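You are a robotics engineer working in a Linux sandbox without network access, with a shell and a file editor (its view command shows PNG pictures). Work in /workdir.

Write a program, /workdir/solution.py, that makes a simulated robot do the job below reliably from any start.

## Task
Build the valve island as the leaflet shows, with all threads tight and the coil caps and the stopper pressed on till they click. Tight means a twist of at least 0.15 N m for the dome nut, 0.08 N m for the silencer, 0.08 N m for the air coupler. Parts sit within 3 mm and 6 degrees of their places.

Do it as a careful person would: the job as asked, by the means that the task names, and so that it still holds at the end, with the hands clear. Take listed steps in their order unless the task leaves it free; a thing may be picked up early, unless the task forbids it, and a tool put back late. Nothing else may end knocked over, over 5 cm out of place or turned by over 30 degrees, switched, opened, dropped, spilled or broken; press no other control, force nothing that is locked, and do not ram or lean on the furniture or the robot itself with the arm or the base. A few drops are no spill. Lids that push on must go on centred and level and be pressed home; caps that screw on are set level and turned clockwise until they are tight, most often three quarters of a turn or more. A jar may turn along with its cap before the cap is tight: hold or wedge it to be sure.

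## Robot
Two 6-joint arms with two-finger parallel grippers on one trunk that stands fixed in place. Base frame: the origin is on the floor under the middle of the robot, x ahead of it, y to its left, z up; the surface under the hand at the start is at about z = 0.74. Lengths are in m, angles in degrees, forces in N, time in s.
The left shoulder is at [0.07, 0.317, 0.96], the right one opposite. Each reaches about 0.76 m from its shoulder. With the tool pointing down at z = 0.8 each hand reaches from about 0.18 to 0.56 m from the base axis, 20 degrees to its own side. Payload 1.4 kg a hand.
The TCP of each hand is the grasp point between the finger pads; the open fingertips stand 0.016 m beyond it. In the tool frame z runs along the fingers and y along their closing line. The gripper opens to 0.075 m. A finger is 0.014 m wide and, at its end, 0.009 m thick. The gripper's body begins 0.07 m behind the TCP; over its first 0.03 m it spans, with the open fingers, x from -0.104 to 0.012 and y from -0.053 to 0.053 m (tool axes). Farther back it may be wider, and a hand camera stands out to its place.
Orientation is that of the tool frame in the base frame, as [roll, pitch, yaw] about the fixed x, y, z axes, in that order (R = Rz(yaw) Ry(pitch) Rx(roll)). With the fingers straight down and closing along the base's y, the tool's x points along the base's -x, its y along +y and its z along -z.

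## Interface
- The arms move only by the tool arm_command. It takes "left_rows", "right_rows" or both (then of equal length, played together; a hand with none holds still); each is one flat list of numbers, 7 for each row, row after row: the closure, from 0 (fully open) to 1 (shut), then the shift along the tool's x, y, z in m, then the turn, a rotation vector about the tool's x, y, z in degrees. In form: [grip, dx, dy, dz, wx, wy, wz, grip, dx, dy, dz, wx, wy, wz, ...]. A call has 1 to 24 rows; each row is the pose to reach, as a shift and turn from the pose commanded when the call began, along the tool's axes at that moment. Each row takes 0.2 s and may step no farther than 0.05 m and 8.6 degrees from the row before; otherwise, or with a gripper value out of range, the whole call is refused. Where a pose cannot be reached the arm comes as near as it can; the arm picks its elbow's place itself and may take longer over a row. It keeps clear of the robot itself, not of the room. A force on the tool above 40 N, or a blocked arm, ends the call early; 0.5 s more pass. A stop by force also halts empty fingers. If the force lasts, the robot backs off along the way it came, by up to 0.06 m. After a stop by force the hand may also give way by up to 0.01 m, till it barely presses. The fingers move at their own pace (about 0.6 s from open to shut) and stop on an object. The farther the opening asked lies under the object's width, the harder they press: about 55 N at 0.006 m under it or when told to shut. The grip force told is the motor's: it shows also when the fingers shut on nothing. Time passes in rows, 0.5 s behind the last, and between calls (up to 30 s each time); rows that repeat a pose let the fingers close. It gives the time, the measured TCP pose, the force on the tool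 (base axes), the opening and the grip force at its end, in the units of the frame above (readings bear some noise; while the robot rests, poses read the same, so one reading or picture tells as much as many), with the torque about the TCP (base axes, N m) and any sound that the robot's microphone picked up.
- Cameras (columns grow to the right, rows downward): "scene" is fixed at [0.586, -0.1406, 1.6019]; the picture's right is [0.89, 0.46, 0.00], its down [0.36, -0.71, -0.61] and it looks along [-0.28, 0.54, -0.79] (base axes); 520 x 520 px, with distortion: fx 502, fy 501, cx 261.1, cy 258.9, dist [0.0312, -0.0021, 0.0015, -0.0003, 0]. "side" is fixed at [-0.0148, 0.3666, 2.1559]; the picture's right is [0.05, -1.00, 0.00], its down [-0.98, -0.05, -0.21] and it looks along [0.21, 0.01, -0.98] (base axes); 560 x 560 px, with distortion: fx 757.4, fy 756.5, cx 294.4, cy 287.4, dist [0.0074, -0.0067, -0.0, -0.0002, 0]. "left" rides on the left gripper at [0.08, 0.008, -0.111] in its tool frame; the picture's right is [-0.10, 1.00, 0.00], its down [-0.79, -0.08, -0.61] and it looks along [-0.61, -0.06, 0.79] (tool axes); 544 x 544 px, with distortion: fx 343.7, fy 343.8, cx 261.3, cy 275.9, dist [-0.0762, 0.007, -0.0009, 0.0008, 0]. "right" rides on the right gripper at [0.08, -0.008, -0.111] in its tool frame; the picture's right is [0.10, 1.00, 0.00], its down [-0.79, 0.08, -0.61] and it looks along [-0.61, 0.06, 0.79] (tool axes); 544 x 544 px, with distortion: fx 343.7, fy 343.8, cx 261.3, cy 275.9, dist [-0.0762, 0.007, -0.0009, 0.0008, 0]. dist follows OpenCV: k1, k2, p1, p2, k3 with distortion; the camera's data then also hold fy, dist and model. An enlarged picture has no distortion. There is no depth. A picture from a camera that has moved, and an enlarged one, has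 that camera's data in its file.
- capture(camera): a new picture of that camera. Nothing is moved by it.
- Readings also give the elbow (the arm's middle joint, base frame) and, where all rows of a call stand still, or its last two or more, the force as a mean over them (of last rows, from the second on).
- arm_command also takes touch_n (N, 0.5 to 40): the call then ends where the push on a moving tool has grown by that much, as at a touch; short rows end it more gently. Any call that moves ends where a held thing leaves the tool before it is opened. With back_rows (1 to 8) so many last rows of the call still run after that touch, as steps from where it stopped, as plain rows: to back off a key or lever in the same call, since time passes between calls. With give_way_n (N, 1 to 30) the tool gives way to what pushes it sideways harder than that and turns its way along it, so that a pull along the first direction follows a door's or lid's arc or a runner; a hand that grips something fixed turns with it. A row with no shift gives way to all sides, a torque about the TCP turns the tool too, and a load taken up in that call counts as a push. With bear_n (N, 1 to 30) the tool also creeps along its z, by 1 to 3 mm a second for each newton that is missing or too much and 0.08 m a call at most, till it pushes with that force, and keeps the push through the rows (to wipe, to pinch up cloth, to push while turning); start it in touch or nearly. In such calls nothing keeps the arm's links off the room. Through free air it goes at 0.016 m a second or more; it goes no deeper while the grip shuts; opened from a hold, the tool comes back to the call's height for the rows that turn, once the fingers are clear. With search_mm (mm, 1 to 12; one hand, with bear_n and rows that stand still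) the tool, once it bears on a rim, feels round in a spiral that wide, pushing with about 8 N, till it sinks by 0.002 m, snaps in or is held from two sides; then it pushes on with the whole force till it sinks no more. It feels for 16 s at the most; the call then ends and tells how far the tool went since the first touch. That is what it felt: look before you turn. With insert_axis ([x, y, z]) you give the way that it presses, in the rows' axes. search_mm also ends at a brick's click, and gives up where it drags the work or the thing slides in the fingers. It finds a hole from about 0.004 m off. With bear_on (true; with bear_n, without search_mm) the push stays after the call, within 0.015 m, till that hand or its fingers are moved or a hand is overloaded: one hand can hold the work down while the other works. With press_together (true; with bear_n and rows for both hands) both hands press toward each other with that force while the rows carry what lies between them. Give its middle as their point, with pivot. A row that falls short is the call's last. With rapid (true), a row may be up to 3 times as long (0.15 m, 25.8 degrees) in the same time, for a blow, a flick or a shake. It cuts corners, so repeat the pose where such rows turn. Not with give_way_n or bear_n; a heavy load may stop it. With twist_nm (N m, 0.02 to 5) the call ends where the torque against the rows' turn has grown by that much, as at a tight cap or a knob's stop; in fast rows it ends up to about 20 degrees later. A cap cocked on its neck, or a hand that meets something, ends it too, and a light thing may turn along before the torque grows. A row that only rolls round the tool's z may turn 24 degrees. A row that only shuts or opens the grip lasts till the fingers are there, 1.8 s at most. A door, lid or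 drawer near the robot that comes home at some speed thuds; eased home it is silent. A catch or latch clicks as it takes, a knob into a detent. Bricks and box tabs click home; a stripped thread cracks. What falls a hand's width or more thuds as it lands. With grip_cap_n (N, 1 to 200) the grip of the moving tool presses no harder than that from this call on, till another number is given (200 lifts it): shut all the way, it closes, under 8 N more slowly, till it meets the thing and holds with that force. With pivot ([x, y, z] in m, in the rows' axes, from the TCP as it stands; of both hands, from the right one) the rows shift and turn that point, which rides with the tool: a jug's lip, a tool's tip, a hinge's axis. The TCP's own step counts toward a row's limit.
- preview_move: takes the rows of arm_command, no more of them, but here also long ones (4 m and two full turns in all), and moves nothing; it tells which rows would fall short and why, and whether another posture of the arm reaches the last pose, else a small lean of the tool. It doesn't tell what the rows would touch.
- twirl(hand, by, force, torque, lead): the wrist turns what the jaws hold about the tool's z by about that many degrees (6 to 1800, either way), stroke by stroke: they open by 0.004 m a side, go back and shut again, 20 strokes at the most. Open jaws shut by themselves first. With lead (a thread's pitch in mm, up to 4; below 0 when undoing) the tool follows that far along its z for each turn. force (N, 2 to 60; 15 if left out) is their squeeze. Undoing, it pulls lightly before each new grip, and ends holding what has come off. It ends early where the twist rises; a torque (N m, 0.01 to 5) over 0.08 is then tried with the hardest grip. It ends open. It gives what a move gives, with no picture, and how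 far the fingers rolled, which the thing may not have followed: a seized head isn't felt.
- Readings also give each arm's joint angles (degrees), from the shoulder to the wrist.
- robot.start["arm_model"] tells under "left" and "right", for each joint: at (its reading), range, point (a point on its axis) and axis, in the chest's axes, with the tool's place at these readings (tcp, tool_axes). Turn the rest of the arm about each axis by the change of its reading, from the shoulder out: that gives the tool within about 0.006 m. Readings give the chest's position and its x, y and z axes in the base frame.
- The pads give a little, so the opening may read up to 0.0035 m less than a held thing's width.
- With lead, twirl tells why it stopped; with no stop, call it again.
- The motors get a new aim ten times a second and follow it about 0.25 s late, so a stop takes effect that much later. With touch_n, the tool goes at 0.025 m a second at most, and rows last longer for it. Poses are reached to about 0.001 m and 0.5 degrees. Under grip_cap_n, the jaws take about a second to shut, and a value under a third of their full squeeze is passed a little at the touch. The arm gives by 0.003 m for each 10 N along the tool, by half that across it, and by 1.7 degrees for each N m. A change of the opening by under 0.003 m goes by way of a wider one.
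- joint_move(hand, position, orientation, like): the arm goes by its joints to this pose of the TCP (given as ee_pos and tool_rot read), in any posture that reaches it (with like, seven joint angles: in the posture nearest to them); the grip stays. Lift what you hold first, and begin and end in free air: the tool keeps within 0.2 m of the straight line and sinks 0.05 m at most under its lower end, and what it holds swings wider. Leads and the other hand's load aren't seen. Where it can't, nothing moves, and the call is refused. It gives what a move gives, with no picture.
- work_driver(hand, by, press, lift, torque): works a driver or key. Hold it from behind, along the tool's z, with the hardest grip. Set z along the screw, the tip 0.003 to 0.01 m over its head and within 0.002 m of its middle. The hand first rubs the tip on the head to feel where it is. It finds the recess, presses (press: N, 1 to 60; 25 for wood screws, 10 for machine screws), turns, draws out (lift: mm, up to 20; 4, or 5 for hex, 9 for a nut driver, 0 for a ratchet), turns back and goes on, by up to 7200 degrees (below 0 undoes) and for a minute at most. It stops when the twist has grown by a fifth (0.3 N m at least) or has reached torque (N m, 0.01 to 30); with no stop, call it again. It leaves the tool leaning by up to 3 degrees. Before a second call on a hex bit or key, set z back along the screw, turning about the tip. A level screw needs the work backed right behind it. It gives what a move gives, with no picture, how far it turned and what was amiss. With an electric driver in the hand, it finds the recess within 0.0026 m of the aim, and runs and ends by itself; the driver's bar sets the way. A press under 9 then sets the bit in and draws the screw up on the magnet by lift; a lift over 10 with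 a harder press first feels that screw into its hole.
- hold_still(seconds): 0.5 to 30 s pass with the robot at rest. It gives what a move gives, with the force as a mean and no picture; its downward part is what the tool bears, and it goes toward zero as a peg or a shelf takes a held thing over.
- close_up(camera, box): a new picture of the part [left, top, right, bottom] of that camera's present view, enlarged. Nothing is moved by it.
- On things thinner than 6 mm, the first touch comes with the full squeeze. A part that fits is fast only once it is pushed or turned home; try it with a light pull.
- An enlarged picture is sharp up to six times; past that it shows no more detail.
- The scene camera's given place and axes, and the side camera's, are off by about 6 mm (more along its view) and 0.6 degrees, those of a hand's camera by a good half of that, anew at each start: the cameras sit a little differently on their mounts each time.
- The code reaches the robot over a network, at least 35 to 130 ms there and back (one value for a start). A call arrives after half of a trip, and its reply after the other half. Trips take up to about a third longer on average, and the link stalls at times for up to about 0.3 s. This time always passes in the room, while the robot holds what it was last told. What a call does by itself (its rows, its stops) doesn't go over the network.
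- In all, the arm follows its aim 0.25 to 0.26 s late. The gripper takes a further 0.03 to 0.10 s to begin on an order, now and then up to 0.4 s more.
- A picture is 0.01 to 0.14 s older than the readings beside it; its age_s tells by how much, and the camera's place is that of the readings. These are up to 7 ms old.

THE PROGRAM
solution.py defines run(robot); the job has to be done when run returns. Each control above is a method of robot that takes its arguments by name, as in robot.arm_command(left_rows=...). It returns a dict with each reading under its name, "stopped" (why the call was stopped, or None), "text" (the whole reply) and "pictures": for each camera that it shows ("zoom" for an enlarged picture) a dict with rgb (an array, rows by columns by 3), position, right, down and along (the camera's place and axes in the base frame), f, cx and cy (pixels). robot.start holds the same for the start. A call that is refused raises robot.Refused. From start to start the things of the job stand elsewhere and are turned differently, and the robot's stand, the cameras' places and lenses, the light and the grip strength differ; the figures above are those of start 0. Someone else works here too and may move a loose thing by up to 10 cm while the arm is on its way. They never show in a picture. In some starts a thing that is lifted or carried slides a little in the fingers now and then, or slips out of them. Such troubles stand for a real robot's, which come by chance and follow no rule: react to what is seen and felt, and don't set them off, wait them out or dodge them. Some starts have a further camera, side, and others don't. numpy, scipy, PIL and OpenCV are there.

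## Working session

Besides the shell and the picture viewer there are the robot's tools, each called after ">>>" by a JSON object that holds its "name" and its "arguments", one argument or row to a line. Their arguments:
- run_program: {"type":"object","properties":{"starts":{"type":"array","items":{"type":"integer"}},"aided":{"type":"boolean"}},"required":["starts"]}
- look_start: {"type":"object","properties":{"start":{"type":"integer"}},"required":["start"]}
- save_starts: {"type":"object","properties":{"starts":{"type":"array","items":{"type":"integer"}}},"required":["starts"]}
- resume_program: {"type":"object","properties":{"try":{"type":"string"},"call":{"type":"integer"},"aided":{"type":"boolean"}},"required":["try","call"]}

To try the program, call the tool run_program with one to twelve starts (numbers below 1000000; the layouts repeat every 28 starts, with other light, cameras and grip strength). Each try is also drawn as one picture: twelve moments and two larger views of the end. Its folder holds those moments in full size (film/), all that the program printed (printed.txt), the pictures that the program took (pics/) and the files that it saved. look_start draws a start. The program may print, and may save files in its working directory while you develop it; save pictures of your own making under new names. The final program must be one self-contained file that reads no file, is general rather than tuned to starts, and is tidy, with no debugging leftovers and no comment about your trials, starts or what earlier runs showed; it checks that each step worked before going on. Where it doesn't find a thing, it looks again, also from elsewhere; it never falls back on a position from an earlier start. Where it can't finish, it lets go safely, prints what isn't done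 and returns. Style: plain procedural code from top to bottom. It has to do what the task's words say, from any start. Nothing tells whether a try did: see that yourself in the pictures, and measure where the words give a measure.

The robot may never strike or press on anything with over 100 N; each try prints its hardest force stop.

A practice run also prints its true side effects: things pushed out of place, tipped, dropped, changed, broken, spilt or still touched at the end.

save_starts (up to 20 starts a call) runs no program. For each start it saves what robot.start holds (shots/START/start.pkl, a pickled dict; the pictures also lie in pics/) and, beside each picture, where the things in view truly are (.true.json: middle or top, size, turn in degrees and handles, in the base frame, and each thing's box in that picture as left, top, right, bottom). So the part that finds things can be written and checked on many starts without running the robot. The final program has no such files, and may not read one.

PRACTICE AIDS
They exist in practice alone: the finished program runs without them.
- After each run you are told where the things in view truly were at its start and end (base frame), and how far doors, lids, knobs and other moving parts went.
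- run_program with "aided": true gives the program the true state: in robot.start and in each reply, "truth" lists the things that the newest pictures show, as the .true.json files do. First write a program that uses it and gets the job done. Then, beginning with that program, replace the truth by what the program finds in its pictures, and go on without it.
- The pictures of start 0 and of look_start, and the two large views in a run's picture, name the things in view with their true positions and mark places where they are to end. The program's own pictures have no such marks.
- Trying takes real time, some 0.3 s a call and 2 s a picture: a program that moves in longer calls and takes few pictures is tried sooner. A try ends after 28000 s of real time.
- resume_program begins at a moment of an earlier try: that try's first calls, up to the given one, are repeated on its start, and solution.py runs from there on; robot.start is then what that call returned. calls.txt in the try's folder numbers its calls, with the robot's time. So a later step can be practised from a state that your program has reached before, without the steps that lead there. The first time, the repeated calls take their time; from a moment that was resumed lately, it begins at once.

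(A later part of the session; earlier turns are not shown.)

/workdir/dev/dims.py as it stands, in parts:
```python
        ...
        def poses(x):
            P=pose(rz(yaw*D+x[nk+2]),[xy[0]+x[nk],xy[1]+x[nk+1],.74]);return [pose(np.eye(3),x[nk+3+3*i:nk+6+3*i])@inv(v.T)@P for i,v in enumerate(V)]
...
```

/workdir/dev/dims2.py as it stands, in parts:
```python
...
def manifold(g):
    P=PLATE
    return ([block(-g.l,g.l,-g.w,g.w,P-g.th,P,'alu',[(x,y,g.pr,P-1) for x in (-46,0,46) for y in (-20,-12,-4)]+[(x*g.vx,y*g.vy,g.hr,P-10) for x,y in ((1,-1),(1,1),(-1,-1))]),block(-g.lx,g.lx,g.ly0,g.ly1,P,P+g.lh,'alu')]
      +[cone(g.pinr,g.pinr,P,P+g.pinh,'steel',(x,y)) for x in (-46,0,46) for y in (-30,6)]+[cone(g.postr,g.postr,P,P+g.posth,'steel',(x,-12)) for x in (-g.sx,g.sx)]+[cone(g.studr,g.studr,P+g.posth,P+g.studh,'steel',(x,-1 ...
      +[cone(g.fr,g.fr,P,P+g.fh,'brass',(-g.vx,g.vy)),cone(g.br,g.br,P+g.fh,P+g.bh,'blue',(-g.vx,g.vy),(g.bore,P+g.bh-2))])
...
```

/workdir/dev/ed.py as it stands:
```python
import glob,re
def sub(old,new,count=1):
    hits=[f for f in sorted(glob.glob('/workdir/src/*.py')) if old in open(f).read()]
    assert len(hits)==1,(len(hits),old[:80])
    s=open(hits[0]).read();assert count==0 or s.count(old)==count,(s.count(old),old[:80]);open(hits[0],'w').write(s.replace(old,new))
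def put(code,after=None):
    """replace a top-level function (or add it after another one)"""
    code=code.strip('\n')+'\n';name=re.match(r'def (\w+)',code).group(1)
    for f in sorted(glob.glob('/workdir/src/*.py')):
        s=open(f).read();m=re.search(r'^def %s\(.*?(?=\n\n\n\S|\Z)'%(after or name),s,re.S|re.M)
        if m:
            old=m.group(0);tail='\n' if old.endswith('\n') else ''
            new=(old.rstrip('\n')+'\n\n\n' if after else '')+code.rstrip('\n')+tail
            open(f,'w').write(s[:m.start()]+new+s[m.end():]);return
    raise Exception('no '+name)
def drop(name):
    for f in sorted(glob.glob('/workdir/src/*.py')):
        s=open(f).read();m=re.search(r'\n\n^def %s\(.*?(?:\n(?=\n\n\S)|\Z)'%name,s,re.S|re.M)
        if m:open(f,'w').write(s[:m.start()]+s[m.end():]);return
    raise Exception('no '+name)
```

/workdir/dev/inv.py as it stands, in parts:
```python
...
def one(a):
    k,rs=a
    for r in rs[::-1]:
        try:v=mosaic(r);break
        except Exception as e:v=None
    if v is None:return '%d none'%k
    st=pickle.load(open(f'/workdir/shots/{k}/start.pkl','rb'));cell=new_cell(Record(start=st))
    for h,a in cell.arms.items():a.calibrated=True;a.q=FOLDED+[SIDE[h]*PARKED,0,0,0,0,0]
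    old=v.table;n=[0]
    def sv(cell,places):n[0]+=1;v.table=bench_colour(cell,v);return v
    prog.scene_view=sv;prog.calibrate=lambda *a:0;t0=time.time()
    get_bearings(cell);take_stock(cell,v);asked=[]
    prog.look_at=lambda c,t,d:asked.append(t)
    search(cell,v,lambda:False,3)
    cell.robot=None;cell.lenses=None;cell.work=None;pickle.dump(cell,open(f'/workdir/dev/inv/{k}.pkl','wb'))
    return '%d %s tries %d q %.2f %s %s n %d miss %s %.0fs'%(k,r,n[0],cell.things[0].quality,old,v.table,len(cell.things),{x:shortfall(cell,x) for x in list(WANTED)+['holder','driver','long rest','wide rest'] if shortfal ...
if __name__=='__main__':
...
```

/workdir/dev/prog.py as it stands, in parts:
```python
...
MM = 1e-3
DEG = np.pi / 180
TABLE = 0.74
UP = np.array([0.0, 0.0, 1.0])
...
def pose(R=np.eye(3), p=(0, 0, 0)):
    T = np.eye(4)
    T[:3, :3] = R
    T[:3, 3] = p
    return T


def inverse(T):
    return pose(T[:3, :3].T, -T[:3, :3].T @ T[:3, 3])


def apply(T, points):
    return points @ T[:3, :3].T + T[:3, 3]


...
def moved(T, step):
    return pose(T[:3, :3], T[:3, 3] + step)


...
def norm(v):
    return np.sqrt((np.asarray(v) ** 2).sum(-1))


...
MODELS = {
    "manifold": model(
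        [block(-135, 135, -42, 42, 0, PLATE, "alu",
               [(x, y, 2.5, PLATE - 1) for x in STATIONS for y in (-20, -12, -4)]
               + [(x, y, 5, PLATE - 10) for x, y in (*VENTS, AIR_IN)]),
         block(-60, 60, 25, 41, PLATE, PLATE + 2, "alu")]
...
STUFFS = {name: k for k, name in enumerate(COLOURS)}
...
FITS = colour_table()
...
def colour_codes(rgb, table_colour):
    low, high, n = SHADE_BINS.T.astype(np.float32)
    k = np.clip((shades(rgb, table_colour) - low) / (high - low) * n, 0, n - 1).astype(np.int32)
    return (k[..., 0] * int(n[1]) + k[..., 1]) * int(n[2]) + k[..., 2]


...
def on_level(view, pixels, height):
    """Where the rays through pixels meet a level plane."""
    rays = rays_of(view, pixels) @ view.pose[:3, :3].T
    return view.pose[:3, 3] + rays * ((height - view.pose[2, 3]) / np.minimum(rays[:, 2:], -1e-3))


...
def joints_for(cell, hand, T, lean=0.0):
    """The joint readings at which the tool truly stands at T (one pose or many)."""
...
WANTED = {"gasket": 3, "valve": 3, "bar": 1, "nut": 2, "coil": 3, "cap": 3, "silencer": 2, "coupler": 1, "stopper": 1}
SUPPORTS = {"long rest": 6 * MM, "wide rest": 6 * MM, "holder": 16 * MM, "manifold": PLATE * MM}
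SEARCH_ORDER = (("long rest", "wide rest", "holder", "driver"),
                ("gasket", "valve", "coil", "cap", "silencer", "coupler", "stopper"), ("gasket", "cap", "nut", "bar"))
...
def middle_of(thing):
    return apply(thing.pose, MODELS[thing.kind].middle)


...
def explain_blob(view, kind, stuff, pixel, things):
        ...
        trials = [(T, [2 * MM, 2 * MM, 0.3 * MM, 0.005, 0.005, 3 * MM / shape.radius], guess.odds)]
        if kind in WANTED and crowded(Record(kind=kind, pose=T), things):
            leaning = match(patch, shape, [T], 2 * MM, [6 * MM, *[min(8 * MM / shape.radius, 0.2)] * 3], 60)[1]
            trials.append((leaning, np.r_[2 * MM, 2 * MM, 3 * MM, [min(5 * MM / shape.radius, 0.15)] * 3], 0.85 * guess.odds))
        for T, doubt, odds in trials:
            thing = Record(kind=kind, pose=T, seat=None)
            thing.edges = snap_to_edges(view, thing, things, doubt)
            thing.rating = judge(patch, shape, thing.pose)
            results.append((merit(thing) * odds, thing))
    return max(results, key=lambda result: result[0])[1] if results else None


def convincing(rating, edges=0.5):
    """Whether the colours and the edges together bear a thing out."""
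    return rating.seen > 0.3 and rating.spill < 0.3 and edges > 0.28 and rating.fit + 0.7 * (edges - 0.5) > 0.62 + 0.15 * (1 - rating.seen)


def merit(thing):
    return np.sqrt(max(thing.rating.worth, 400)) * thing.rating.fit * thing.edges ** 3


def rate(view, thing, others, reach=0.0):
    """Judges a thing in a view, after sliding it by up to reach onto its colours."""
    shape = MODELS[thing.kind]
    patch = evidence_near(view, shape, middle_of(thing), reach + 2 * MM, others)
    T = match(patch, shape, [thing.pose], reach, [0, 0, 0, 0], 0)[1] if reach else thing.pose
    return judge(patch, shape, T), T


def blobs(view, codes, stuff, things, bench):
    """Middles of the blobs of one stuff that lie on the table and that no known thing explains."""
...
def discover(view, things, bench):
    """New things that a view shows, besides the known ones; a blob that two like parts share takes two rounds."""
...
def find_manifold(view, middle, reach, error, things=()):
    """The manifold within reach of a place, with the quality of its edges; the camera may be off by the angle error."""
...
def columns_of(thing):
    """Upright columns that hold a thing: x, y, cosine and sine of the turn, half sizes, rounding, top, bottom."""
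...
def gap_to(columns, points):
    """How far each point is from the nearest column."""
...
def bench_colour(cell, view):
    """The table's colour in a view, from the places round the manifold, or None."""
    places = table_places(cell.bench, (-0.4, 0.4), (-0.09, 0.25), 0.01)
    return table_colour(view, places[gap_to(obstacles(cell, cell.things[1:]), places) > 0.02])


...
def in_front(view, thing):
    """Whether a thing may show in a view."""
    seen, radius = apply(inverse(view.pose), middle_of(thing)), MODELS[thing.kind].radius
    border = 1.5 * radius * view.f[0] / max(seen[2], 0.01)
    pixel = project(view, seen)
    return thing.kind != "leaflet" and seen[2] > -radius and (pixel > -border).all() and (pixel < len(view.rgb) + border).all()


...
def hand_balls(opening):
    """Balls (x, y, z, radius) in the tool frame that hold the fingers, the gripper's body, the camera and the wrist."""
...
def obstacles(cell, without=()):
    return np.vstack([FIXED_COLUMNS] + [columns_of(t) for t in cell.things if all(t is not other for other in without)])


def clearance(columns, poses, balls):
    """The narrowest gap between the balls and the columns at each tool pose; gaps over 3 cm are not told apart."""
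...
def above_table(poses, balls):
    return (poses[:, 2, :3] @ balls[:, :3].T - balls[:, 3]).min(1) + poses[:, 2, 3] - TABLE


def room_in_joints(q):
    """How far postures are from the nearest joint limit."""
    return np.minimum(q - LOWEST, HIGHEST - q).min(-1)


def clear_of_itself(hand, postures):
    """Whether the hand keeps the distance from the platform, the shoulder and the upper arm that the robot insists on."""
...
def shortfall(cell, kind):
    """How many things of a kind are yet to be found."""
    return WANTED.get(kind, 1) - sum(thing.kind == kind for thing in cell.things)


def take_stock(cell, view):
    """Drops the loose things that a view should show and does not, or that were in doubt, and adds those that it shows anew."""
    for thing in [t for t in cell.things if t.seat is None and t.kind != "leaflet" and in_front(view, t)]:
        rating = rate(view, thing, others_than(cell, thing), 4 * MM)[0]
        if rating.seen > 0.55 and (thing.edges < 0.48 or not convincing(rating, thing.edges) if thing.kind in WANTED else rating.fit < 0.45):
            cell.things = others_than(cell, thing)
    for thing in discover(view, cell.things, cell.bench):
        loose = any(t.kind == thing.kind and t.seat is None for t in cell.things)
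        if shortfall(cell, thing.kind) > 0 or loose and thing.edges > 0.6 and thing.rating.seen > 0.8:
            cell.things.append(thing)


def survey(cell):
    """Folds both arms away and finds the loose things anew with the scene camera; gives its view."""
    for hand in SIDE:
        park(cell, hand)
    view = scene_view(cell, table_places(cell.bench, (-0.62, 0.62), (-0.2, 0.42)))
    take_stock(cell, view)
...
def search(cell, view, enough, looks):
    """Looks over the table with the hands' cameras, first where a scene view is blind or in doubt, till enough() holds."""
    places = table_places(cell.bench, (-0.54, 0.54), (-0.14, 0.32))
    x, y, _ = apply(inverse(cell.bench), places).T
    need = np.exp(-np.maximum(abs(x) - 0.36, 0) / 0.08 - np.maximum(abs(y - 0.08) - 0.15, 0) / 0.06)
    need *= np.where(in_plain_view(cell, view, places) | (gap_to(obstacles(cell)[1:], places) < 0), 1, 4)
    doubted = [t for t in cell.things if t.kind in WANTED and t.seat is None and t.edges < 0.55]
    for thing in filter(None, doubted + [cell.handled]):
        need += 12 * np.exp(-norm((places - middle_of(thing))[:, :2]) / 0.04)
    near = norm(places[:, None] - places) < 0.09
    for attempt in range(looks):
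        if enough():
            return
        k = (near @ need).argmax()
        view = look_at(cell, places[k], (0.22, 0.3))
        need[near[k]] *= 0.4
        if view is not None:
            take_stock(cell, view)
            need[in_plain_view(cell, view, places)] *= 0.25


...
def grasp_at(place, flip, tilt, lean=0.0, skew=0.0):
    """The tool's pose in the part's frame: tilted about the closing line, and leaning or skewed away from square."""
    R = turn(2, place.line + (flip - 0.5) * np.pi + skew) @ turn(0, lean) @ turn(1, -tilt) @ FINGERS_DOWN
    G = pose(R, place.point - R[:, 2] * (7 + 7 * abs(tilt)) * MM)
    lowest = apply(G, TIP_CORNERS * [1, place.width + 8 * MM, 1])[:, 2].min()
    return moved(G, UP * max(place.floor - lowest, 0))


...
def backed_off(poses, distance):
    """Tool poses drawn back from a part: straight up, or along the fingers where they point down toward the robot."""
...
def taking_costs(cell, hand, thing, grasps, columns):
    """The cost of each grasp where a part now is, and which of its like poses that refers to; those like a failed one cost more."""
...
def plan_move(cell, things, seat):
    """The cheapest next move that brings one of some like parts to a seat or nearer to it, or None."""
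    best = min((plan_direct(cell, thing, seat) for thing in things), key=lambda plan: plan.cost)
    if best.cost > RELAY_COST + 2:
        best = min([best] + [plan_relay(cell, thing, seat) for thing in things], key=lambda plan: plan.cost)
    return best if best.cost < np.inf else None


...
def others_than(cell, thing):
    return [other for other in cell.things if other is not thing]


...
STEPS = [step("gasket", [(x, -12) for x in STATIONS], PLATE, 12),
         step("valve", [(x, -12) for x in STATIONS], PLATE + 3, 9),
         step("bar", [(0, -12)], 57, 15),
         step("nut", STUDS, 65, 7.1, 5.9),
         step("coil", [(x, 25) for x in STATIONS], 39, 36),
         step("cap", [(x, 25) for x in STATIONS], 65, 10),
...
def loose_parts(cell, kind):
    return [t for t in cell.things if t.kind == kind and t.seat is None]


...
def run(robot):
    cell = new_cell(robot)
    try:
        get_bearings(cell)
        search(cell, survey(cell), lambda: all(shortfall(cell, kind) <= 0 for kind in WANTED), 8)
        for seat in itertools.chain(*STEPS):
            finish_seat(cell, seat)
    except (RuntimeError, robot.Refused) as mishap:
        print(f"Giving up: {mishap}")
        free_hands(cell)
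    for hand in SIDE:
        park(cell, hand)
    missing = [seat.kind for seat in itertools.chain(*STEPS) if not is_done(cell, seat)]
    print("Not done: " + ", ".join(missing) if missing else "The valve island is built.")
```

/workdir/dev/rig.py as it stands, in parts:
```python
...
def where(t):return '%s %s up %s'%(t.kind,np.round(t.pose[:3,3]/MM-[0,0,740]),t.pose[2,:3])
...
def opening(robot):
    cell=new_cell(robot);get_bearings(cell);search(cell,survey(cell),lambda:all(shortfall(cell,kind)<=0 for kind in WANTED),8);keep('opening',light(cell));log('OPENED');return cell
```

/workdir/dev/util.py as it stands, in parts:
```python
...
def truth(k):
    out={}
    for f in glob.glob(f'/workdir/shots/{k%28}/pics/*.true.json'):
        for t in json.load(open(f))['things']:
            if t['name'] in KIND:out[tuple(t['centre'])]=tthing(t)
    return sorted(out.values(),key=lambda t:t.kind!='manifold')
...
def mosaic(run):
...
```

View /workdir/pics/s.png

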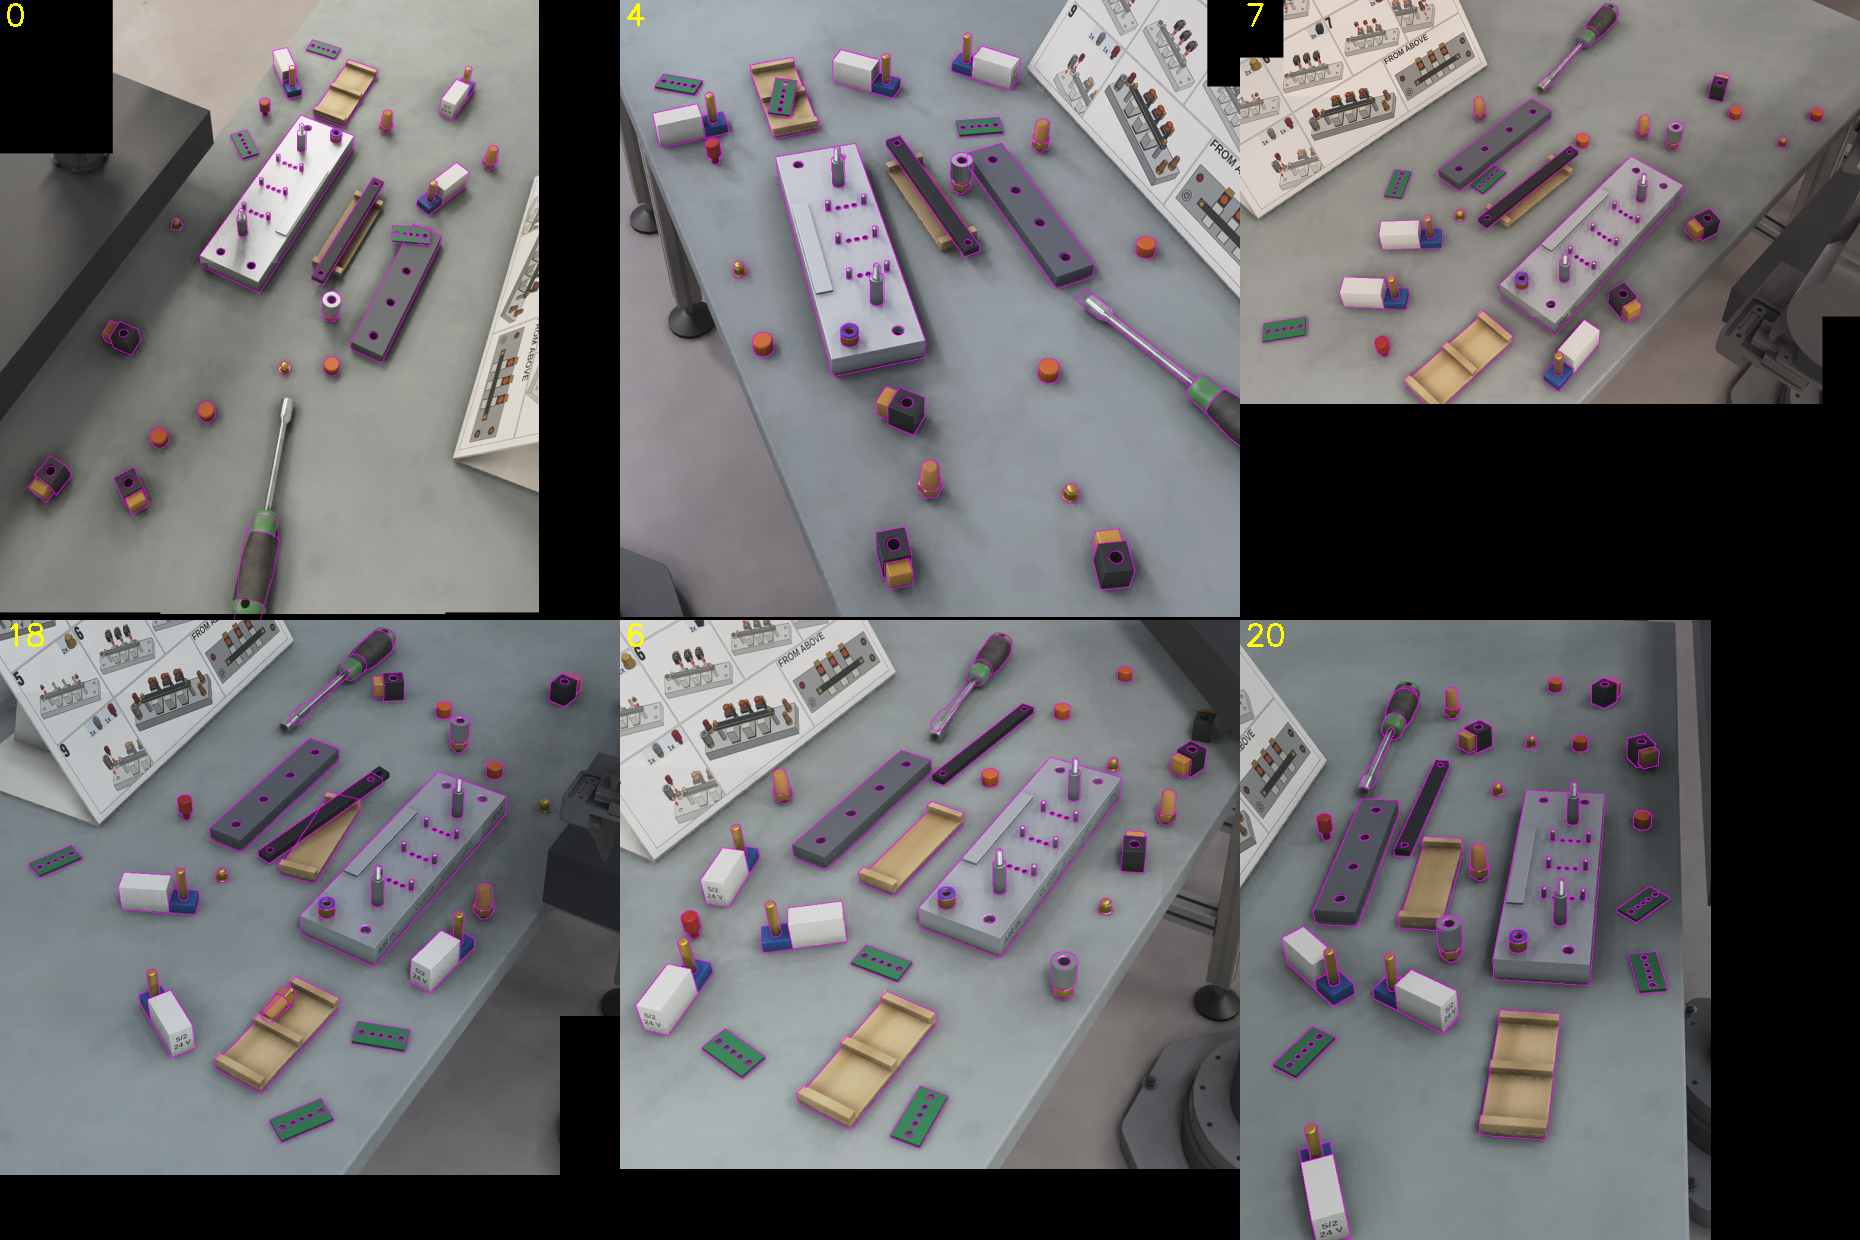

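```bash
cd /workdir; sed -n '/^def judge/,/^def [a-z]*edges\|^# ---/p' src/d_vision.py | head -40; grep -n '"long rest"\|"wide rest"' -A2 src/b_shapes.py; cat > dev/t.py <<'E'
from util import *
def load(k,r):
    c=pickle.load(open(f'dev/inv/{k}.pkl','rb'));v=mosaic(r);v.table=bench_colour(c,v);w=find_manifold(v,c.things[0].pose[:3,3],.03,.5*DEG);v.pose=c.things[0].pose@inverse(w.pose)@v.pose;return c,v
oe=prog.explain_blob;oj=prog.judge;K=[None]
def eb(view,kind,stuff,pixel,things):
    K[0]=kind;r=oe(view,kind,stuff,pixel,things)
    if kind in want:print(kind,stuff,pixel,r and (r.pose[:3,3],round(r.edges,2),{a:round(float(b),2) for a,b in vars(r.rating).items()}))
    return r
def ju(*a):
    r=oj(*a)
    if K[0]=='valve' and 'valve' in want:print('   ',a[2][:3,3],{a:round(float(b),2) for a,b in vars(r).items()})
    return r
prog.explain_blob=eb;prog.judge=ju
want=['long rest']
for k,r in [(0,'011_start0'),(4,'011_start4'),(7,'026_start7')]:
    c,v=load(k,r);print(k);discover(v,[t for t in c.things if t.kind in('manifold','leaflet','wide rest')],c.bench)
want=['valve'];c,v=load(25,'027_start25');discover(v,c.things,c.bench)
for k in range(28):
    c=pickle.load(open(f'dev/inv/{k}.pkl','rb'));cols=np.vstack([columns_of(t) for t in c.things if t.kind in SUPPORTS])
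    s=['%s %.1f'%(t.kind,g) for t in c.things if t.kind in WANTED for g in [gap_to(cols,middle_of(t)[None])[0]/MM] if g<5]
    if s:print(k,s,end=';')
E
OMP_NUM_THREADS=1 python dev/t.py
```

```text
def judge(patch, shape, T):
    """How much of a model is in plain view, how well its colours fit, and how far they spill past its outline.

    Steel mirrors the table, so less is asked of it.
    """
    canvas = paint(np.zeros(patch.hidden.shape, np.uint8), patch, shape, T)
    whole = cv2.contourArea(cv2.convexHull(pixels_of(patch, apply(T, shape.corners)).astype(np.float32)))
    fits = np.minimum(FITS[canvas, patch.codes] * np.where(canvas == STUFFS["steel"], 4, 1), 1)
    covered = (patch.known > 0) & (FITS[patch.known, patch.codes] >= fits)
    open_ = (canvas > 0) & (patch.hidden == 0) & ~covered
    if open_.sum() < 12:
        return Record(seen=0.0, fit=0.0, spill=1.0, worth=0.0)
    kernel = np.ones((3, 3), np.uint8)
    ring = (cv2.dilate(canvas, kernel, iterations=4) > 0) & (cv2.dilate(canvas, kernel, iterations=1) == 0)
    spill = (patch.votes[STUFFS[shape.sign[0]]][ring] > 1.5).mean() if ring.any() else 0.0
    votes = patch.votes[(canvas[canvas > 0],) + np.nonzero(canvas)].sum()
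    return Record(seen=open_.sum() / max(whole, (canvas > 0).sum()), fit=np.sqrt(fits[open_]).mean(), spill=spill,
                  worth=votes / (patch.per_metre * MM) ** 2)


# ---------------------------------------------------------------- fitting a model to edges
120:    "long rest": model(
121-        [block(-64, 64, -20, 20, 0, 6, "wood")] + [block(x, x + 8, -20, 20, 6, 14, "wood") for x in (-64, 56)],
122-        sign=["wood"], symmetry=2),
123:    "wide rest": model(
124-        [block(-60, 60, -25, 25, 0, 6, "wood")] + [block(x, x + 8, -25, 25, 6, 12, "wood") for x in (-60, -4, 52)],
125-        sign=["wood"], symmetry=2),
0
long rest wood [849.72 838.2 ] (array([0.36, 0.43, 0.74]), np.float64(0.64), {'seen': 0.99, 'fit': 0.5, 'spill': 0.0, 'worth': 5395.45})
long rest wood [888.3  856.92] (array([0.36, 0.43, 0.74]), np.float64(0.64), {'seen': 1.0, 'fit': 0.5, 'spill': 0.0, 'worth': 5157.22})
4
long rest wood [825.26 737.12] (array([ 0.57, -0.02,  0.74]), np.float64(0.6), {'seen': 0.97, 'fit': 0.52, 'spill': 0.0, 'worth': 4798.16})
7
long rest wood [760.46 856.3 ] (array([0.48, 0.4 , 0.74]), np.float64(0.48), {'seen': 0.96, 'fit': 0.53, 'spill': 0.0, 'worth': 5059.04})
valve blue [ 546.55 1006.  ] None
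valve blue [ 526.12 1020.9 ] None
valve brass [534.11 999.03] None
valve brass [706.5  988.14] None
0 ['gasket 0.4'];2 ['gasket 0.7', 'bar 4.1'];4 ['gasket -4.2', 'gasket -1.3'];5 ['bar 1.8'];8 ['bar 3.8'];18 ['silencer 2.1', 'bar -2.1'];19 ['bar 3.9'];21 ['bar 4.0'];24 ['bar -2.7', 'bar 3.5'];25 ['gasket 1.5'];27 ['bar 4.3'];
```

```bash
cd /workdir; cat > dev/t.py <<'E'
from ed import *
sub('''    Steel mirrors the table, so less is asked of it.
''','''    Steel mirrors the table, so less is asked of it; the bar or a gasket may lie on wood.
''')
sub('''    open_ = (canvas > 0) & (patch.hidden == 0) & ~covered
''','''    covered |= (canvas == STUFFS["wood"]) & (FITS[STUFFS["black"], patch.codes] + FITS[STUFFS["green"], patch.codes] > 0.3)
    open_ = (canvas > 0) & (patch.hidden == 0) & ~covered
''')
put('''
def mere_shade(thing, things):
    """Whether what was taken for the bar is the shaded side of the holder or the manifold."""
    sides = [columns_of(t) for t in things if t.kind in ("holder", "manifold")]
    line = apply(thing.pose, np.linspace([-70, 0, 4], [70, 0, 4], 9) * MM) + 4 * MM * UP
    return thing.kind == "bar" and bool(sides) and (gap_to(np.vstack(sides), line) < 6 * MM).mean() > 0.7
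''','merit')
sub("            results.append((merit(thing) * odds, thing))\n","            results += [] if mere_shade(thing, things) else [(merit(thing) * odds, thing)]\n")
put('''
def take_stock(cell, view):
    """Drops the loose things that a view should show and does not, or that were in doubt, and adds those that it shows anew.

    A clear find is added even to a full count while one of its kind is out of sight, for that one may have been moved.
    """
    unseen = []
    for thing in [t for t in cell.things if t.seat is None and t.kind != "leaflet"]:
        rating = rate(view, thing, others_than(cell, thing), 4 * MM)[0] if in_front(view, thing) else None
        if rating is None or rating.seen <= 0.55:
            unseen.append(thing.kind)
        elif thing.edges < 0.48 or not convincing(rating, thing.edges) if thing.kind in WANTED else rating.fit < 0.45:
            cell.things = others_than(cell, thing)
    for thing in discover(view, cell.things, cell.bench):
        if shortfall(cell, thing.kind) > 0 or thing.kind in unseen and thing.edges > 0.6 and thing.rating.seen > 0.8:
            cell.things.append(thing)
''')
put('''
def hints(cell, view):
    """Places where a view shows the colours of missing things that it could not make out, and those of doubtful things."""
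    codes = colour_codes(cv2.blur(view.rgb, (3, 3)), view.table)
    stuffs = {stuff for kind in itertools.chain(*SEARCH_ORDER) if shortfall(cell, kind) > 0 for stuff in MODELS[kind].sign}
    places = [on_level(view, pixel, TABLE + 0.01)[0] for stuff in sorted(stuffs) for pixel in blobs(view, codes, stuff, cell.things, cell.bench)]
    doubted = [t for t in cell.things if t.kind in WANTED and t.seat is None and t.edges < 0.55]
    return places + [middle_of(thing) for thing in filter(None, doubted + [cell.handled])]
''','look_at')
sub('''    doubted = [t for t in cell.things if t.kind in WANTED and t.seat is None and t.edges < 0.55]
    for thing in filter(None, doubted + [cell.handled]):
        need += 12 * np.exp(-norm((places - middle_of(thing))[:, :2]) / 0.04)
''','''    need += np.max([np.zeros(len(places))] + [14 * np.exp(-norm((places - hint)[:, :2]) / 0.04) for hint in hints(cell, view)], 0)
''')
sub("lambda: all(shortfall(cell, kind) <= 0 for kind in WANTED), 8)","lambda: all(shortfall(cell, kind) <= 0 for kind in itertools.chain(*SEARCH_ORDER)), 8)")
E
python dev/t.py; sed -i 's/for kind in WANTED),8)/for kind in itertools.chain(*SEARCH_ORDER)),8)/' dev/rig.py
sed -i "s/ if shortfall(cell,x)},time.time()-t0)/ if shortfall(cell,x)},time.time()-t0)+str([a[:2].round(2).tolist() for a in asked] if len(cell.things)<25 else '')/; s/'%d %s tries %d q %.2f %s %s n %d miss %s %.0fs'%(k,r,n\[0\],cell.things\[0\].quality,old,v.table,/'%d n %d miss %s %.0fs'%(k,/" dev/inv.py
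cat > dev/plan2.py <<'E'
from util import *
def load(k):
    cell=pickle.load(open(f'/workdir/dev/inv/{k}.pkl','rb'))
    for t in truth(k)[1:]:
        if shortfall(cell,t.kind)>0 and all(norm((middle_of(t)-middle_of(u))[:2])>.025 for u in cell.things if u.kind==t.kind):cell.things.append(t)
    return cell
def one(k):
    cell=load(k);s='';t0=time.time();M=cell.things[0].pose;n=0
    for st in STEPS:
        for seat in st:
            c=loose_parts(cell,seat.kind)
            if not c:
                cell.things.append(Record(kind=seat.kind,pose=M@seat.pose,seat=seat.pose));s+=' ?'+seat.kind;continue
            for i in range(4):
                p=plan_move(cell,c,seat)
                if p is None:t=c[0];s+=' %s--(%.2f,%.2f)'%(seat.kind,*t.pose[:2,3]);break
                t=p.thing
                if p.cost>(8 if p.spot is None else 16) or t.kind!=seat.kind:s+=' %s%s%s%.0f'%(t.kind,'' if p.spot is None else '>',p.hand[0].upper(),p.cost)
                if p.spot is None:break
                t.pose=p.spot;n+=1
            t.seat=seat.pose;t.pose=M@seat.pose
    return '%d %d relays %.0fs'%(k,n,time.time()-t0)+s
if __name__=='__main__':
    from multiprocessing import Pool
    for r in Pool(2).imap(one,[int(a) for a in sys.argv[1:]] or range(28)):print(r,flush=True)
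E
export OMP_NUM_THREADS=1; python dev/inv.py | grep -v "miss {} "; python dev/plan2.py
```

```text
[0, 1, 2, 3, 4, 5, 6, 7, 8, 9, 10, 11, 12, 13, 14, 15, 16, 17, 18, 19, 20, 21, 22, 23, 24, 25, 26, 27]
6 n 24 miss {'coil': 1} 7s[[0.13, -0.21], [0.51, -0.04], [0.33, -0.12]]
12 n 23 miss {'gasket': 1, 'driver': 1} 8s[[0.49, -0.6], [0.25, -0.22], [0.47, -0.56]]
13 n 24 miss {'driver': 1} 8s[[0.55, -0.31], [0.43, -0.2], [0.8, -0.11]]
18 n 22 miss {'nut': 1, 'coil': 1, 'cap': 1} 7s[[0.27, 0.12], [0.45, 0.38], [0.29, 0.22]]
21 n 24 miss {'bar': 1} 8s[[0.59, -0.25], [0.41, -0.17], [0.66, -0.5]]
23 n 24 miss {'bar': 1} 7s[[0.57, -0.25], [0.47, 0.09], [0.31, -0.03]]
25 n 24 miss {'valve': 1} 7s[[0.57, 0.16], [0.71, -0.21], [0.47, 0.15]]
0 3 relays 6s gasketL9 nut--(0.16,0.34)
1 5 relays 8s gasketL8 coupler--(0.53,0.01)
2 5 relays 14s gasketL8 gasket--(0.17,0.34)
3 7 relays 12s bar>R18
4 8 relays 9s gasket>L17
5 5 relays 13s coil--(0.15,-0.21)
6 4 relays 10s coilR8 coil--(0.16,-0.12) stopper--(0.73,0.06)
7 5 relays 9s gasketL9
8 4 relays 8s cap--(0.54,-0.32)
9 7 relays 5s nut>R17
10 6 relays 6s gasket--(0.16,0.04) cap--(0.67,-0.14) stopper>R52
11 4 relays 7s gasketR8
12 3 relays 6s gasket--(0.21,-0.20) coil>R16
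13 9 relays 8s
14 2 relays 2s nut--(0.73,0.01)
15 3 relays 4s
16 4 relays 10s gasketL9
17 4 relays 6s cap--(0.30,0.05)
18 6 relays 8s silencer--(0.33,0.61)
19 3 relays 3s bar>R17 silencer>L19
20 3 relays 7s gasket--(0.21,0.37)
21 5 relays 6s bar--(0.47,-0.16)
22 4 relays 3s gasketL8
23 5 relays 7s
24 3 relays 4s
25 4 relays 2s gasketL10
26 6 relays 11s gasketL9 stopper--(0.74,-0.01)
27 4 relays 10s bar--(0.41,0.69)
```

```bash
cd /workdir; sed -n '/^# -.* the arms/,$p' src/a_geometry.py | head -100; sed -n '/^def gripper/,/^$/p;/^PLATFORM/p' src/*.py; grep -n "lying=" src/b_shapes.py | cut -c1-170
```

```text
# ---------------------------------------------------------------- the arms

SIDE = {"left": 1, "right": -1}
LOWEST = np.array([-125, -80, 21, -88, -88, -118]) * DEG
HIGHEST = np.array([125, 115, 170, 88, 88, 118]) * DEG
STIFFNESS = np.array([80.0, 80, 80, 10, 10, 10])
FINGERS_DOWN = np.diag([-1.0, 1, -1])
UPPER_ARM = 0.264
FOREARM = np.array([0.245, 0, 0.06])
WRIST = 0.0741
WRIST_TO_TCP = np.array([-0.044, 0, -0.1662])
FULL_OPENING = 0.075


def shoulder(hand):
    return np.array([0.06, 0.3 * SIDE[hand], 0.96])


def linkage(hand, q):
    """The TCP's pose, and each joint's axis and a point on it."""
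    heading = turn(2, q[0])
    upper = heading @ turn(1, q[1])
    fore = upper @ turn(1, q[2] - np.pi / 2)
    pitch = fore @ turn(1, q[3] - np.pi / 2)
    roll = pitch @ turn(0, q[4]) @ turn(2, q[5])
    p0 = shoulder(hand)
    p1 = p0 + heading[:, 0] * 0.02
    p2 = p1 + upper[:, 2] * UPPER_ARM
    p3 = p2 + fore @ FOREARM
    p4 = p3 - pitch[:, 2] * WRIST
    axes = np.array([UP, heading[:, 1], heading[:, 1], heading[:, 1], pitch[:, 0], roll[:, 2]])
    return pose(roll @ FINGERS_DOWN, p4 + roll @ WRIST_TO_TCP), axes, np.array([p0, p1, p2, p3, p4, p4])


def forward(hand, q):
    return linkage(hand, q)[0]


def jacobian(hand, q):
    T, axes, points = linkage(hand, q)
    return np.vstack([np.cross(axes, T[:3, 3] - points).T, axes.T])


def backward(hand, T):
    """Joint angles for one TCP pose or for many; the elbow is straight where it is out of reach."""
    R = T[..., :3, :3] @ FINGERS_DOWN
    wrist = T[..., :3, 3] - R @ WRIST_TO_TCP - shoulder(hand)
    heading = np.arctan2(wrist[..., 1], wrist[..., 0])
    c, s = np.cos(heading)[..., None], np.sin(heading)[..., None]
    ahead, across = c * R[..., 0, :] + s * R[..., 1, :], c * R[..., 1, :] - s * R[..., 0, :]
    pitch = np.arctan2(ahead[..., 2], R[..., 2, 2])
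    out = np.hypot(wrist[..., 0], wrist[..., 1]) - 0.02 + WRIST * np.sin(pitch)
    up = wrist[..., 2] + WRIST * np.cos(pitch)
    fore = norm(FOREARM)
    bend = np.arccos(np.clip((out ** 2 + up ** 2 - UPPER_ARM ** 2 - fore ** 2) / (2 * UPPER_ARM * fore), -1, 1))
    lift = np.arctan2(out, up) - np.arctan2(fore * np.sin(bend), UPPER_ARM + fore * np.cos(bend))
    elbow = bend + np.arctan2(FOREARM[2], FOREARM[0])
    return np.stack([heading, lift, elbow, pitch + np.pi - lift - elbow,
                     -np.arcsin(np.clip(across[..., 2], -1, 1)), np.arctan2(across[..., 0], across[..., 1])], -1)


def weight_torque(q):
    """Torque of the arm's own weight on each joint, for one posture or for many."""
    lift, fore, pitch = q[..., 1], q[..., 1] + q[..., 2] - np.pi / 2, q[..., 1] + q[..., 2] + q[..., 3] - np.pi
    wrist = 0.147 * np.cos(pitch) - np.sin(pitch) * (1.02 + 0.55 * np.cos(q[..., 4]))
    elbow = wrist + 20.6 * (FOREARM[0] * np.cos(fore) + FOREARM[2] * np.sin(fore))
    return np.stack([0 * lift, elbow + 8.16 * np.sin(lift), elbow, wrist,
                     -0.55 * np.sin(q[..., 4]) * np.cos(pitch), 0 * lift], -1)


def joints_read(reply, hand):
    q, side = np.array(reply[hand + "_joint angles"]) * DEG, SIDE[hand]
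    return np.array([-side * q[0], q[1], q[3], q[4], side * (q[5] - np.pi / 2), side * q[6]])


def pointing(p, yaw, tilt=0.0):
    """Fingers down at p, the camera looking toward yaw; a positive tilt raises its gaze."""
    return pose(turn(2, yaw) @ turn(1, -tilt) @ FINGERS_DOWN, p)
def gripper(width):
    """The solids of the gripper that its own camera sees; the fingertips come first."""
    near, far = finger(1, width), finger(-1, width)
    carriage = block(-2, 9, -width / 2 / MM - 24, width / 2 / MM + 24, -76, -62, "black")
    return [near[0], far[0], *near[1:], *far[1:], carriage, block(-104, 12, -54, 54, -200, -72, "black")]

PLATFORM_TILES = [model([block(x, x + 85, y, y + 87, 793, 869, "black")]) for x in (-85, 0, 85) for y in range(-435, 435, 87)]
50:def model(solids, sign=(), symmetry=1, lying=()):
62:    return Record(solids=solids, sign=sign, symmetry=symmetry, lying=np.array(lying, float).reshape(-1, 3),
95:        sign=["blue", "brass"], lying=[(1, 0, 0), (-1, 0, 0), (0, 1, 0)]),
98:        sign=["black"], symmetry=2, lying=[(0, 1, 0)]),
102:        sign=["brass"], symmetry=6, lying=[(0, 1, 0.25)]),
105:        sign=["amber"], lying=[(1, 0, 0), (0, 1, 0)]),
108:        sign=["orange"], symmetry=ROUND, lying=[(0, 1, 0)]),
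112:        sign=["copper"], symmetry=6, lying=[(0, 1, 0.06)]),
116:        sign=["brass"], symmetry=6, lying=[(0, 1, 0)]),
119:        sign=["red"], symmetry=ROUND, lying=[(0, 1, 0), (0, 0, -1)]),
132:        sign=["rubber"], symmetry=ROUND, lying=[(0, 1, -0.055)]),
```

```bash
cd /workdir; sed -n '88,121p' src/b_shapes.py | cut -c1-175; cat > dev/diag.py <<'E'
from plan2 import *
def slack(cell,hand,poses,opening,columns):
    balls=hand_balls(opening);q,ab=joints_for(cell,hand,poses),joints_for(cell,hand,backed_off(poses,HOVER))
    room=np.minimum(room_in_joints(q),room_in_joints(ab))/DEG;tab=np.minimum(above_table(poses,balls*[1,1,1,0])+1.5*MM,above_table(poses,balls[balls[:,2]<-.015])+2*MM)/MM
    ok=np.flatnonzero((room>-3)&(tab>-4)&(q[:,0]*SIDE[hand]>-80*DEG));gap=np.full(len(poses),-99.);gap[ok]=clearance(columns,poses[ok],balls)/MM
    me=np.zeros(len(poses));ok=ok[gap[ok]>-6];me[ok]=clear_of_itself(hand,q[ok])&clear_of_itself(hand,ab[ok]);return room,tab,gap,me
def diag(cell,t):
    s='';cols=obstacles(cell,[t]);rough=GRASPS[t.kind,True];rnd=np.random.default_rng(0);s+=' up%s'%t.pose[2,:3]
    for h in SIDE:
        n=np.isfinite(taking_costs(cell,h,t,rough,cols)[0]).sum();s+='\n    %s finite %d'%(h,n)
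        if n:continue
        for place in (SITES[t.kind]+SPARE_SITES.get(t.kind,[]))[:4]:
            N=4000;P=np.c_[rnd.uniform(-45,66,N),rnd.uniform(-40,40,N),rnd.uniform(-180,180,N) if MODELS[t.kind].symmetry in(0,6) else rnd.uniform(-45,45,N),rnd.integers(0,2,N)]
            T=t.pose@np.array([grasp_at(place,f,a*DEG,b*DEG,c*DEG) for a,b,c,f in P]);room,tab,gap,me=slack(cell,h,T,place.width+12*MM,cols)
            sc=np.minimum(np.minimum(room,tab),gap)-10*(me==0);good=sc>-1.5
            k=(np.where(good,-abs(P[:,1])*1.5-abs(P[:,2])*(MODELS[t.kind].symmetry in(1,2))+sc,-999+sc)).argmax()
            if sc[k]>-40:s+=' | w%.0f n%d t/l/s %s room %.0f tab %.0f gap %.0f self %d'%(place.width/MM,good.sum(),P[k,:3].round(),room[k],tab[k],gap[k],me[k])
    return s
def one(k):
    cell=load(k);s='';M=cell.things[0].pose
    for seat in itertools.chain(*STEPS):
            c=loose_parts(cell,seat.kind)
            if not c:cell.things.append(Record(kind=seat.kind,pose=M@seat.pose,seat=seat.pose));continue
            for i in range(4):
                p=plan_move(cell,c,seat)
                if p is None:t=c[0];s+='%d %s--(%.3f,%.3f)'%(k,seat.kind,*t.pose[:2,3])+diag(cell,t)+'\n';break
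                t=p.thing
                if p.spot is None:break
                t.pose=p.spot
            t.seat=seat.pose;t.pose=M@seat.pose
    return s
if __name__=='__main__':
    from multiprocessing import Pool
    for r in Pool(2).imap(one,[int(a) for a in sys.argv[1:]]):print(r,flush=True,end='')
E
OMP_NUM_THREADS=1 python dev/diag.py 0 1 2 5 6 8 10 12 14 17 18 20 26
```

```text
    "gasket": model(
        [block(-12, 12, -24, 24, 0, 3, "green",
               [(0, y, 2.95, 0) for y in (-18, 18)] + [(0, y, 2.2, 0) for y in (-8, 0, 8)])],
        sign=["green"], symmetry=2),
    "valve": model(
        [block(-11, 11, -24, 24, 0, 30, "white"), block(-11, 11, 24, 50, 0, 11.8, "blue"),
         cone(4.4, 4.4, 11.8, 46.8, "brass", (0, 37)), cone(4.4, 3.4, 46.8, 48, "brass", (0, 37))],
        sign=["blue", "brass"], lying=[(1, 0, 0), (-1, 0, 0), (0, 1, 0)]),
    "bar": model(
        [block(-89, 89, -8, 8, 0, 8, "black", [(x, 0, 3.35, 0) for x in (-80, 80)])],
        sign=["black"], symmetry=2, lying=[(0, 1, 0)]),
    "nut": model(
        [cone(7.1, 7.1, 0, 0.9, "brass"), hexagon(10, 0.9, 9, "brass"),
         cone(4.8, 3.9, 9, 11.7, "brass"), cone(3.9, 1.6, 11.7, 13, "brass")],
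        sign=["brass"], symmetry=6, lying=[(0, 1, 0.25)]),
    "coil": model(
        [block(-11, 11, -12, 12, 0, 26, "black", [(0, 0, 4.9, 0)]), block(-9.4, 9.4, 12, 24, 4.5, 22.3, "amber")],
        sign=["amber"], lying=[(1, 0, 0), (0, 1, 0)]),
    "cap": model(
        [cone(9, 9, 0, 12, "orange"), cone(9, 8, 12, 13, "orange")],
        sign=["orange"], symmetry=ROUND, lying=[(0, 1, 0)]),
    "silencer": model(
        [cone(4.4, 4.4, 0, 6, "brass"), hexagon(17, 6, 15, "brass"),
         cone(8, 6.8, 15, 36, "copper"), cone(6.8, 5, 36, 38, "copper")],
        sign=["copper"], symmetry=6, lying=[(0, 1, 0.06)]),
    "coupler": model(
        [cone(4.5, 4.5, 0, 6, "brass"), hexagon(17, 6, 15, "brass"),
         cone(8.5, 8.5, 15, 18, "steel"), cone(10.85, 10.85, 18, 41.8, "steel", bore=(4.9, 30))],
        sign=["brass"], symmetry=6, lying=[(0, 1, 0)]),
    "stopper": model(
        [cone(3.9, 3.9, 0, 11, "red"), cone(7.5, 7.5, 11, 26, "red")],
        sign=["red"], symmetry=ROUND, lying=[(0, 1, 0), (0, 0, -1)]),
    "long rest": model(
        [block(-64, 64, -20, 20, 0, 6, "wood")] + [block(x, x + 8, -20, 20, 6, 14, "wood") for x in (-64, 56)],
0 nut--(0.157,0.339) up[-0.  0.  1.]
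    left finite 0 | w10 n0 t/l/s [47. 38. 90.] room 3 tab 0 gap -8 self 0
    right finite 0 | w10 n0 t/l/s [-18.  36. 155.] room 15 tab 1 gap -14 self 0
1 coupler--(0.535,0.012) up[ 0.  1. -0.]
    left finite 0 | w22 n0 t/l/s [  66.  -33. -147.] room 27 tab 1 gap -13 self 0
    right finite 0 | w22 n0 t/l/s [-45. -32. 147.] room 61 tab -3 gap -7 self 0
2 gasket--(0.165,0.342) up[0. 0. 1.]
    left finite 0 | w48 n0 t/l/s [-9.  6.  7.] room 15 tab 1 gap -7 self 0 | w24 n0 t/l/s [ 16. -39.   6.] room 17 tab -3 gap -10 self 0 | w24 n0 t/l/s [22. 38. 10.] room 31 tab -3 gap -8 self 0 | w24 n0 t/l/s [ 20. -40.   4.] room 16 tab -3 gap -9 self 0
    right finite 0 | w48 n0 t/l/s [-13.  33.   0.] room 2 tab -3 gap -16 self 0 | w24 n0 t/l/s [48. 35. 13.] room 4 tab -3 gap -15 self 0 | w24 n0 t/l/s [48. 40.  0.] room 21 tab -4 gap -22 self 0 | w24 n0 t/l/s [51. 37. 19.] room 11 tab -3 gap -18 self 0
5 coil--(0.153,-0.208) up[ 0. -0.  1.]
    left finite 0 | w22 n0 t/l/s [-35. -22.  38.] room 35 tab -3 gap -3 self 0 | w36 n0 t/l/s [-34. -25. -43.] room 44 tab -1 gap -1 self 0 | w19 n0 t/l/s [-26. -13.  41.] room 27 tab 6 gap 5 self 0
    right finite 0 | w22 n0 t/l/s [-37.  -6.  33.] room 32 tab 1 gap -0 self 0 | w36 n0 t/l/s [-35. -19. -43.] room 25 tab -1 gap -2 self 0 | w19 n0 t/l/s [-31.  -3.  38.] room 35 tab 8 gap 8 self 0
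6 coil--(0.157,-0.123) up[0. 0. 1.]
    left finite 0 | w22 n0 t/l/s [-36. -13. -41.] room 44 tab -1 gap 0 self 0 | w36 n0 t/l/s [-36.  -2.  35.] room 7 tab 5 gap 0 self 0 | w19 n0 t/l/s [-38.   4. -42.] room 14 tab -4 gap -5 self 0
    right finite 0 | w22 n0 t/l/s [-34.  -9. -41.] room 23 tab 4 gap -1 self 0 | w36 n0 t/l/s [-38.   1.  32.] room 32 tab 2 gap 1 self 0 | w19 n0 t/l/s [-34. -22. -44.] room 19 tab -3 gap -6 self 0
6 stopper--(0.734,0.059) up[-0.  1.  0.]
    left finite 0
    right finite 0
8 cap--(0.541,-0.320) up[-0.  1.  0.]
    left finite 0
    right finite 0 | w18 n4 t/l/s [-44.  -2. 169.] room 33 tab -1 gap 1 self 1
10 gasket--(0.158,0.042) up[ 0. -0.  1.]
    left finite 0 | w48 n0 t/l/s [-24.  -3.   4.] room 43 tab 1 gap -2 self 0 | w24 n0 t/l/s [-23.  39. -44.] room 15 tab -3 gap -9 self 0 | w24 n0 t/l/s [ 48. -39. -20.] room 30 tab -3 gap -11 self 0 | w24 n0 t/l/s [ 49. -40. -14.] room 29 tab -4 gap -8 self 0
    right finite 0 | w48 n0 t/l/s [-27.  11.  -7.] room 50 tab -0 gap -2 self 0 | w24 n0 t/l/s [52. 38. 20.] room 27 tab -3 gap -10 self 0 | w24 n0 t/l/s [55. 40. 33.] room 25 tab -4 gap -8 self 0 | w24 n0 t/l/s [50. 39. 24.] room 28 tab -3 gap -9 self 0
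10 cap--(0.671,-0.138) up[0. 1. 0.]
    left finite 0
    right finite 0
12 gasket--(0.206,-0.198) up[0. 0. 1.]
    left finite 0 | w48 n7 t/l/s [ 18. -21. -11.] room 25 tab -1 gap 4 self 1 | w24 n4 t/l/s [-4. -2. -8.] room 10 tab 1 gap -0 self 1 | w24 n2 t/l/s [45. -4. 15.] room -1 tab 0 gap 1 self 1 | w24 n2 t/l/s [ -7.  -4. -10.] room 15 tab 1 gap 1 self 1
    right finite 0 | w48 n6 t/l/s [46. 14.  2.] room 16 tab -1 gap -1 self 1 | w24 n11 t/l/s [-5.  0.  1.] room 27 tab 1 gap -1 self 1 | w24 n1 t/l/s [ -2.   7. -23.] room 22 tab 1 gap -1 self 1 | w24 n17 t/l/s [-11.   2.   0.] room 29 tab 1 gap -1 self 1
14 nut--(0.729,0.009) up[0. 0. 1.]
    left finite 0 | w10 n0 t/l/s [51. 38. 88.] room 17 tab 0 gap -2 self 1
    right finite 0 | w10 n0 t/l/s [  54.  -33. -151.] room 5 tab 0 gap -8 self 0
17 cap--(0.300,0.050) up[-0.  1.  0.]
    left finite 0 | w18 n4 t/l/s [-44.   0. 173.] room 16 tab 1 gap 3 self 1
    right finite 0 | w18 n0 t/l/s [ 65.  11. 160.] room 12 tab 1 gap -3 self 1
18 silencer--(0.327,0.612) up[ 0.05  1.   -0.05]
    left finite 0 | w17 n0 t/l/s [  65.   27. -125.] room 4 tab -1 gap -10 self 0 | w15 n0 t/l/s [  65.  -40. -176.] room 8 tab 4 gap -3 self 1
    right finite 0
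20 gasket--(0.211,0.366) up[ 0. -0.  1.]
    left finite 0 | w48 n4 t/l/s [-1.  3. 37.] room 19 tab 1 gap -1 self 1 | w24 n10 t/l/s [ 20. -18.  33.] room 3 tab -1 gap 4 self 1 | w24 n11 t/l/s [13. 14. 28.] room 23 tab -0 gap -1 self 1 | w24 n1 t/l/s [ -3.   5. -40.] room 19 tab 1 gap -0 self 1
    right finite 0 | w48 n0 t/l/s [-15.  34.   5.] room 12 tab -3 gap -12 self 0 | w24 n0 t/l/s [52. 21. 33.] room 20 tab -2 gap -3 self 0 | w24 n0 t/l/s [55. 23. 22.] room 27 tab -2 gap -6 self 0 | w24 n0 t/l/s [51. 14. 43.] room 20 tab -1 gap -7 self 0
26 stopper--(0.736,-0.005) up[ 0. -0.  1.]
    left finite 0 | w15 n2 t/l/s [ 55. -36. -69.] room 7 tab 9 gap 1 self 1
    right finite 0 | w15 n2 t/l/s [ 54.  40. -79.] room 11 tab 9 gap -0 self 1
```

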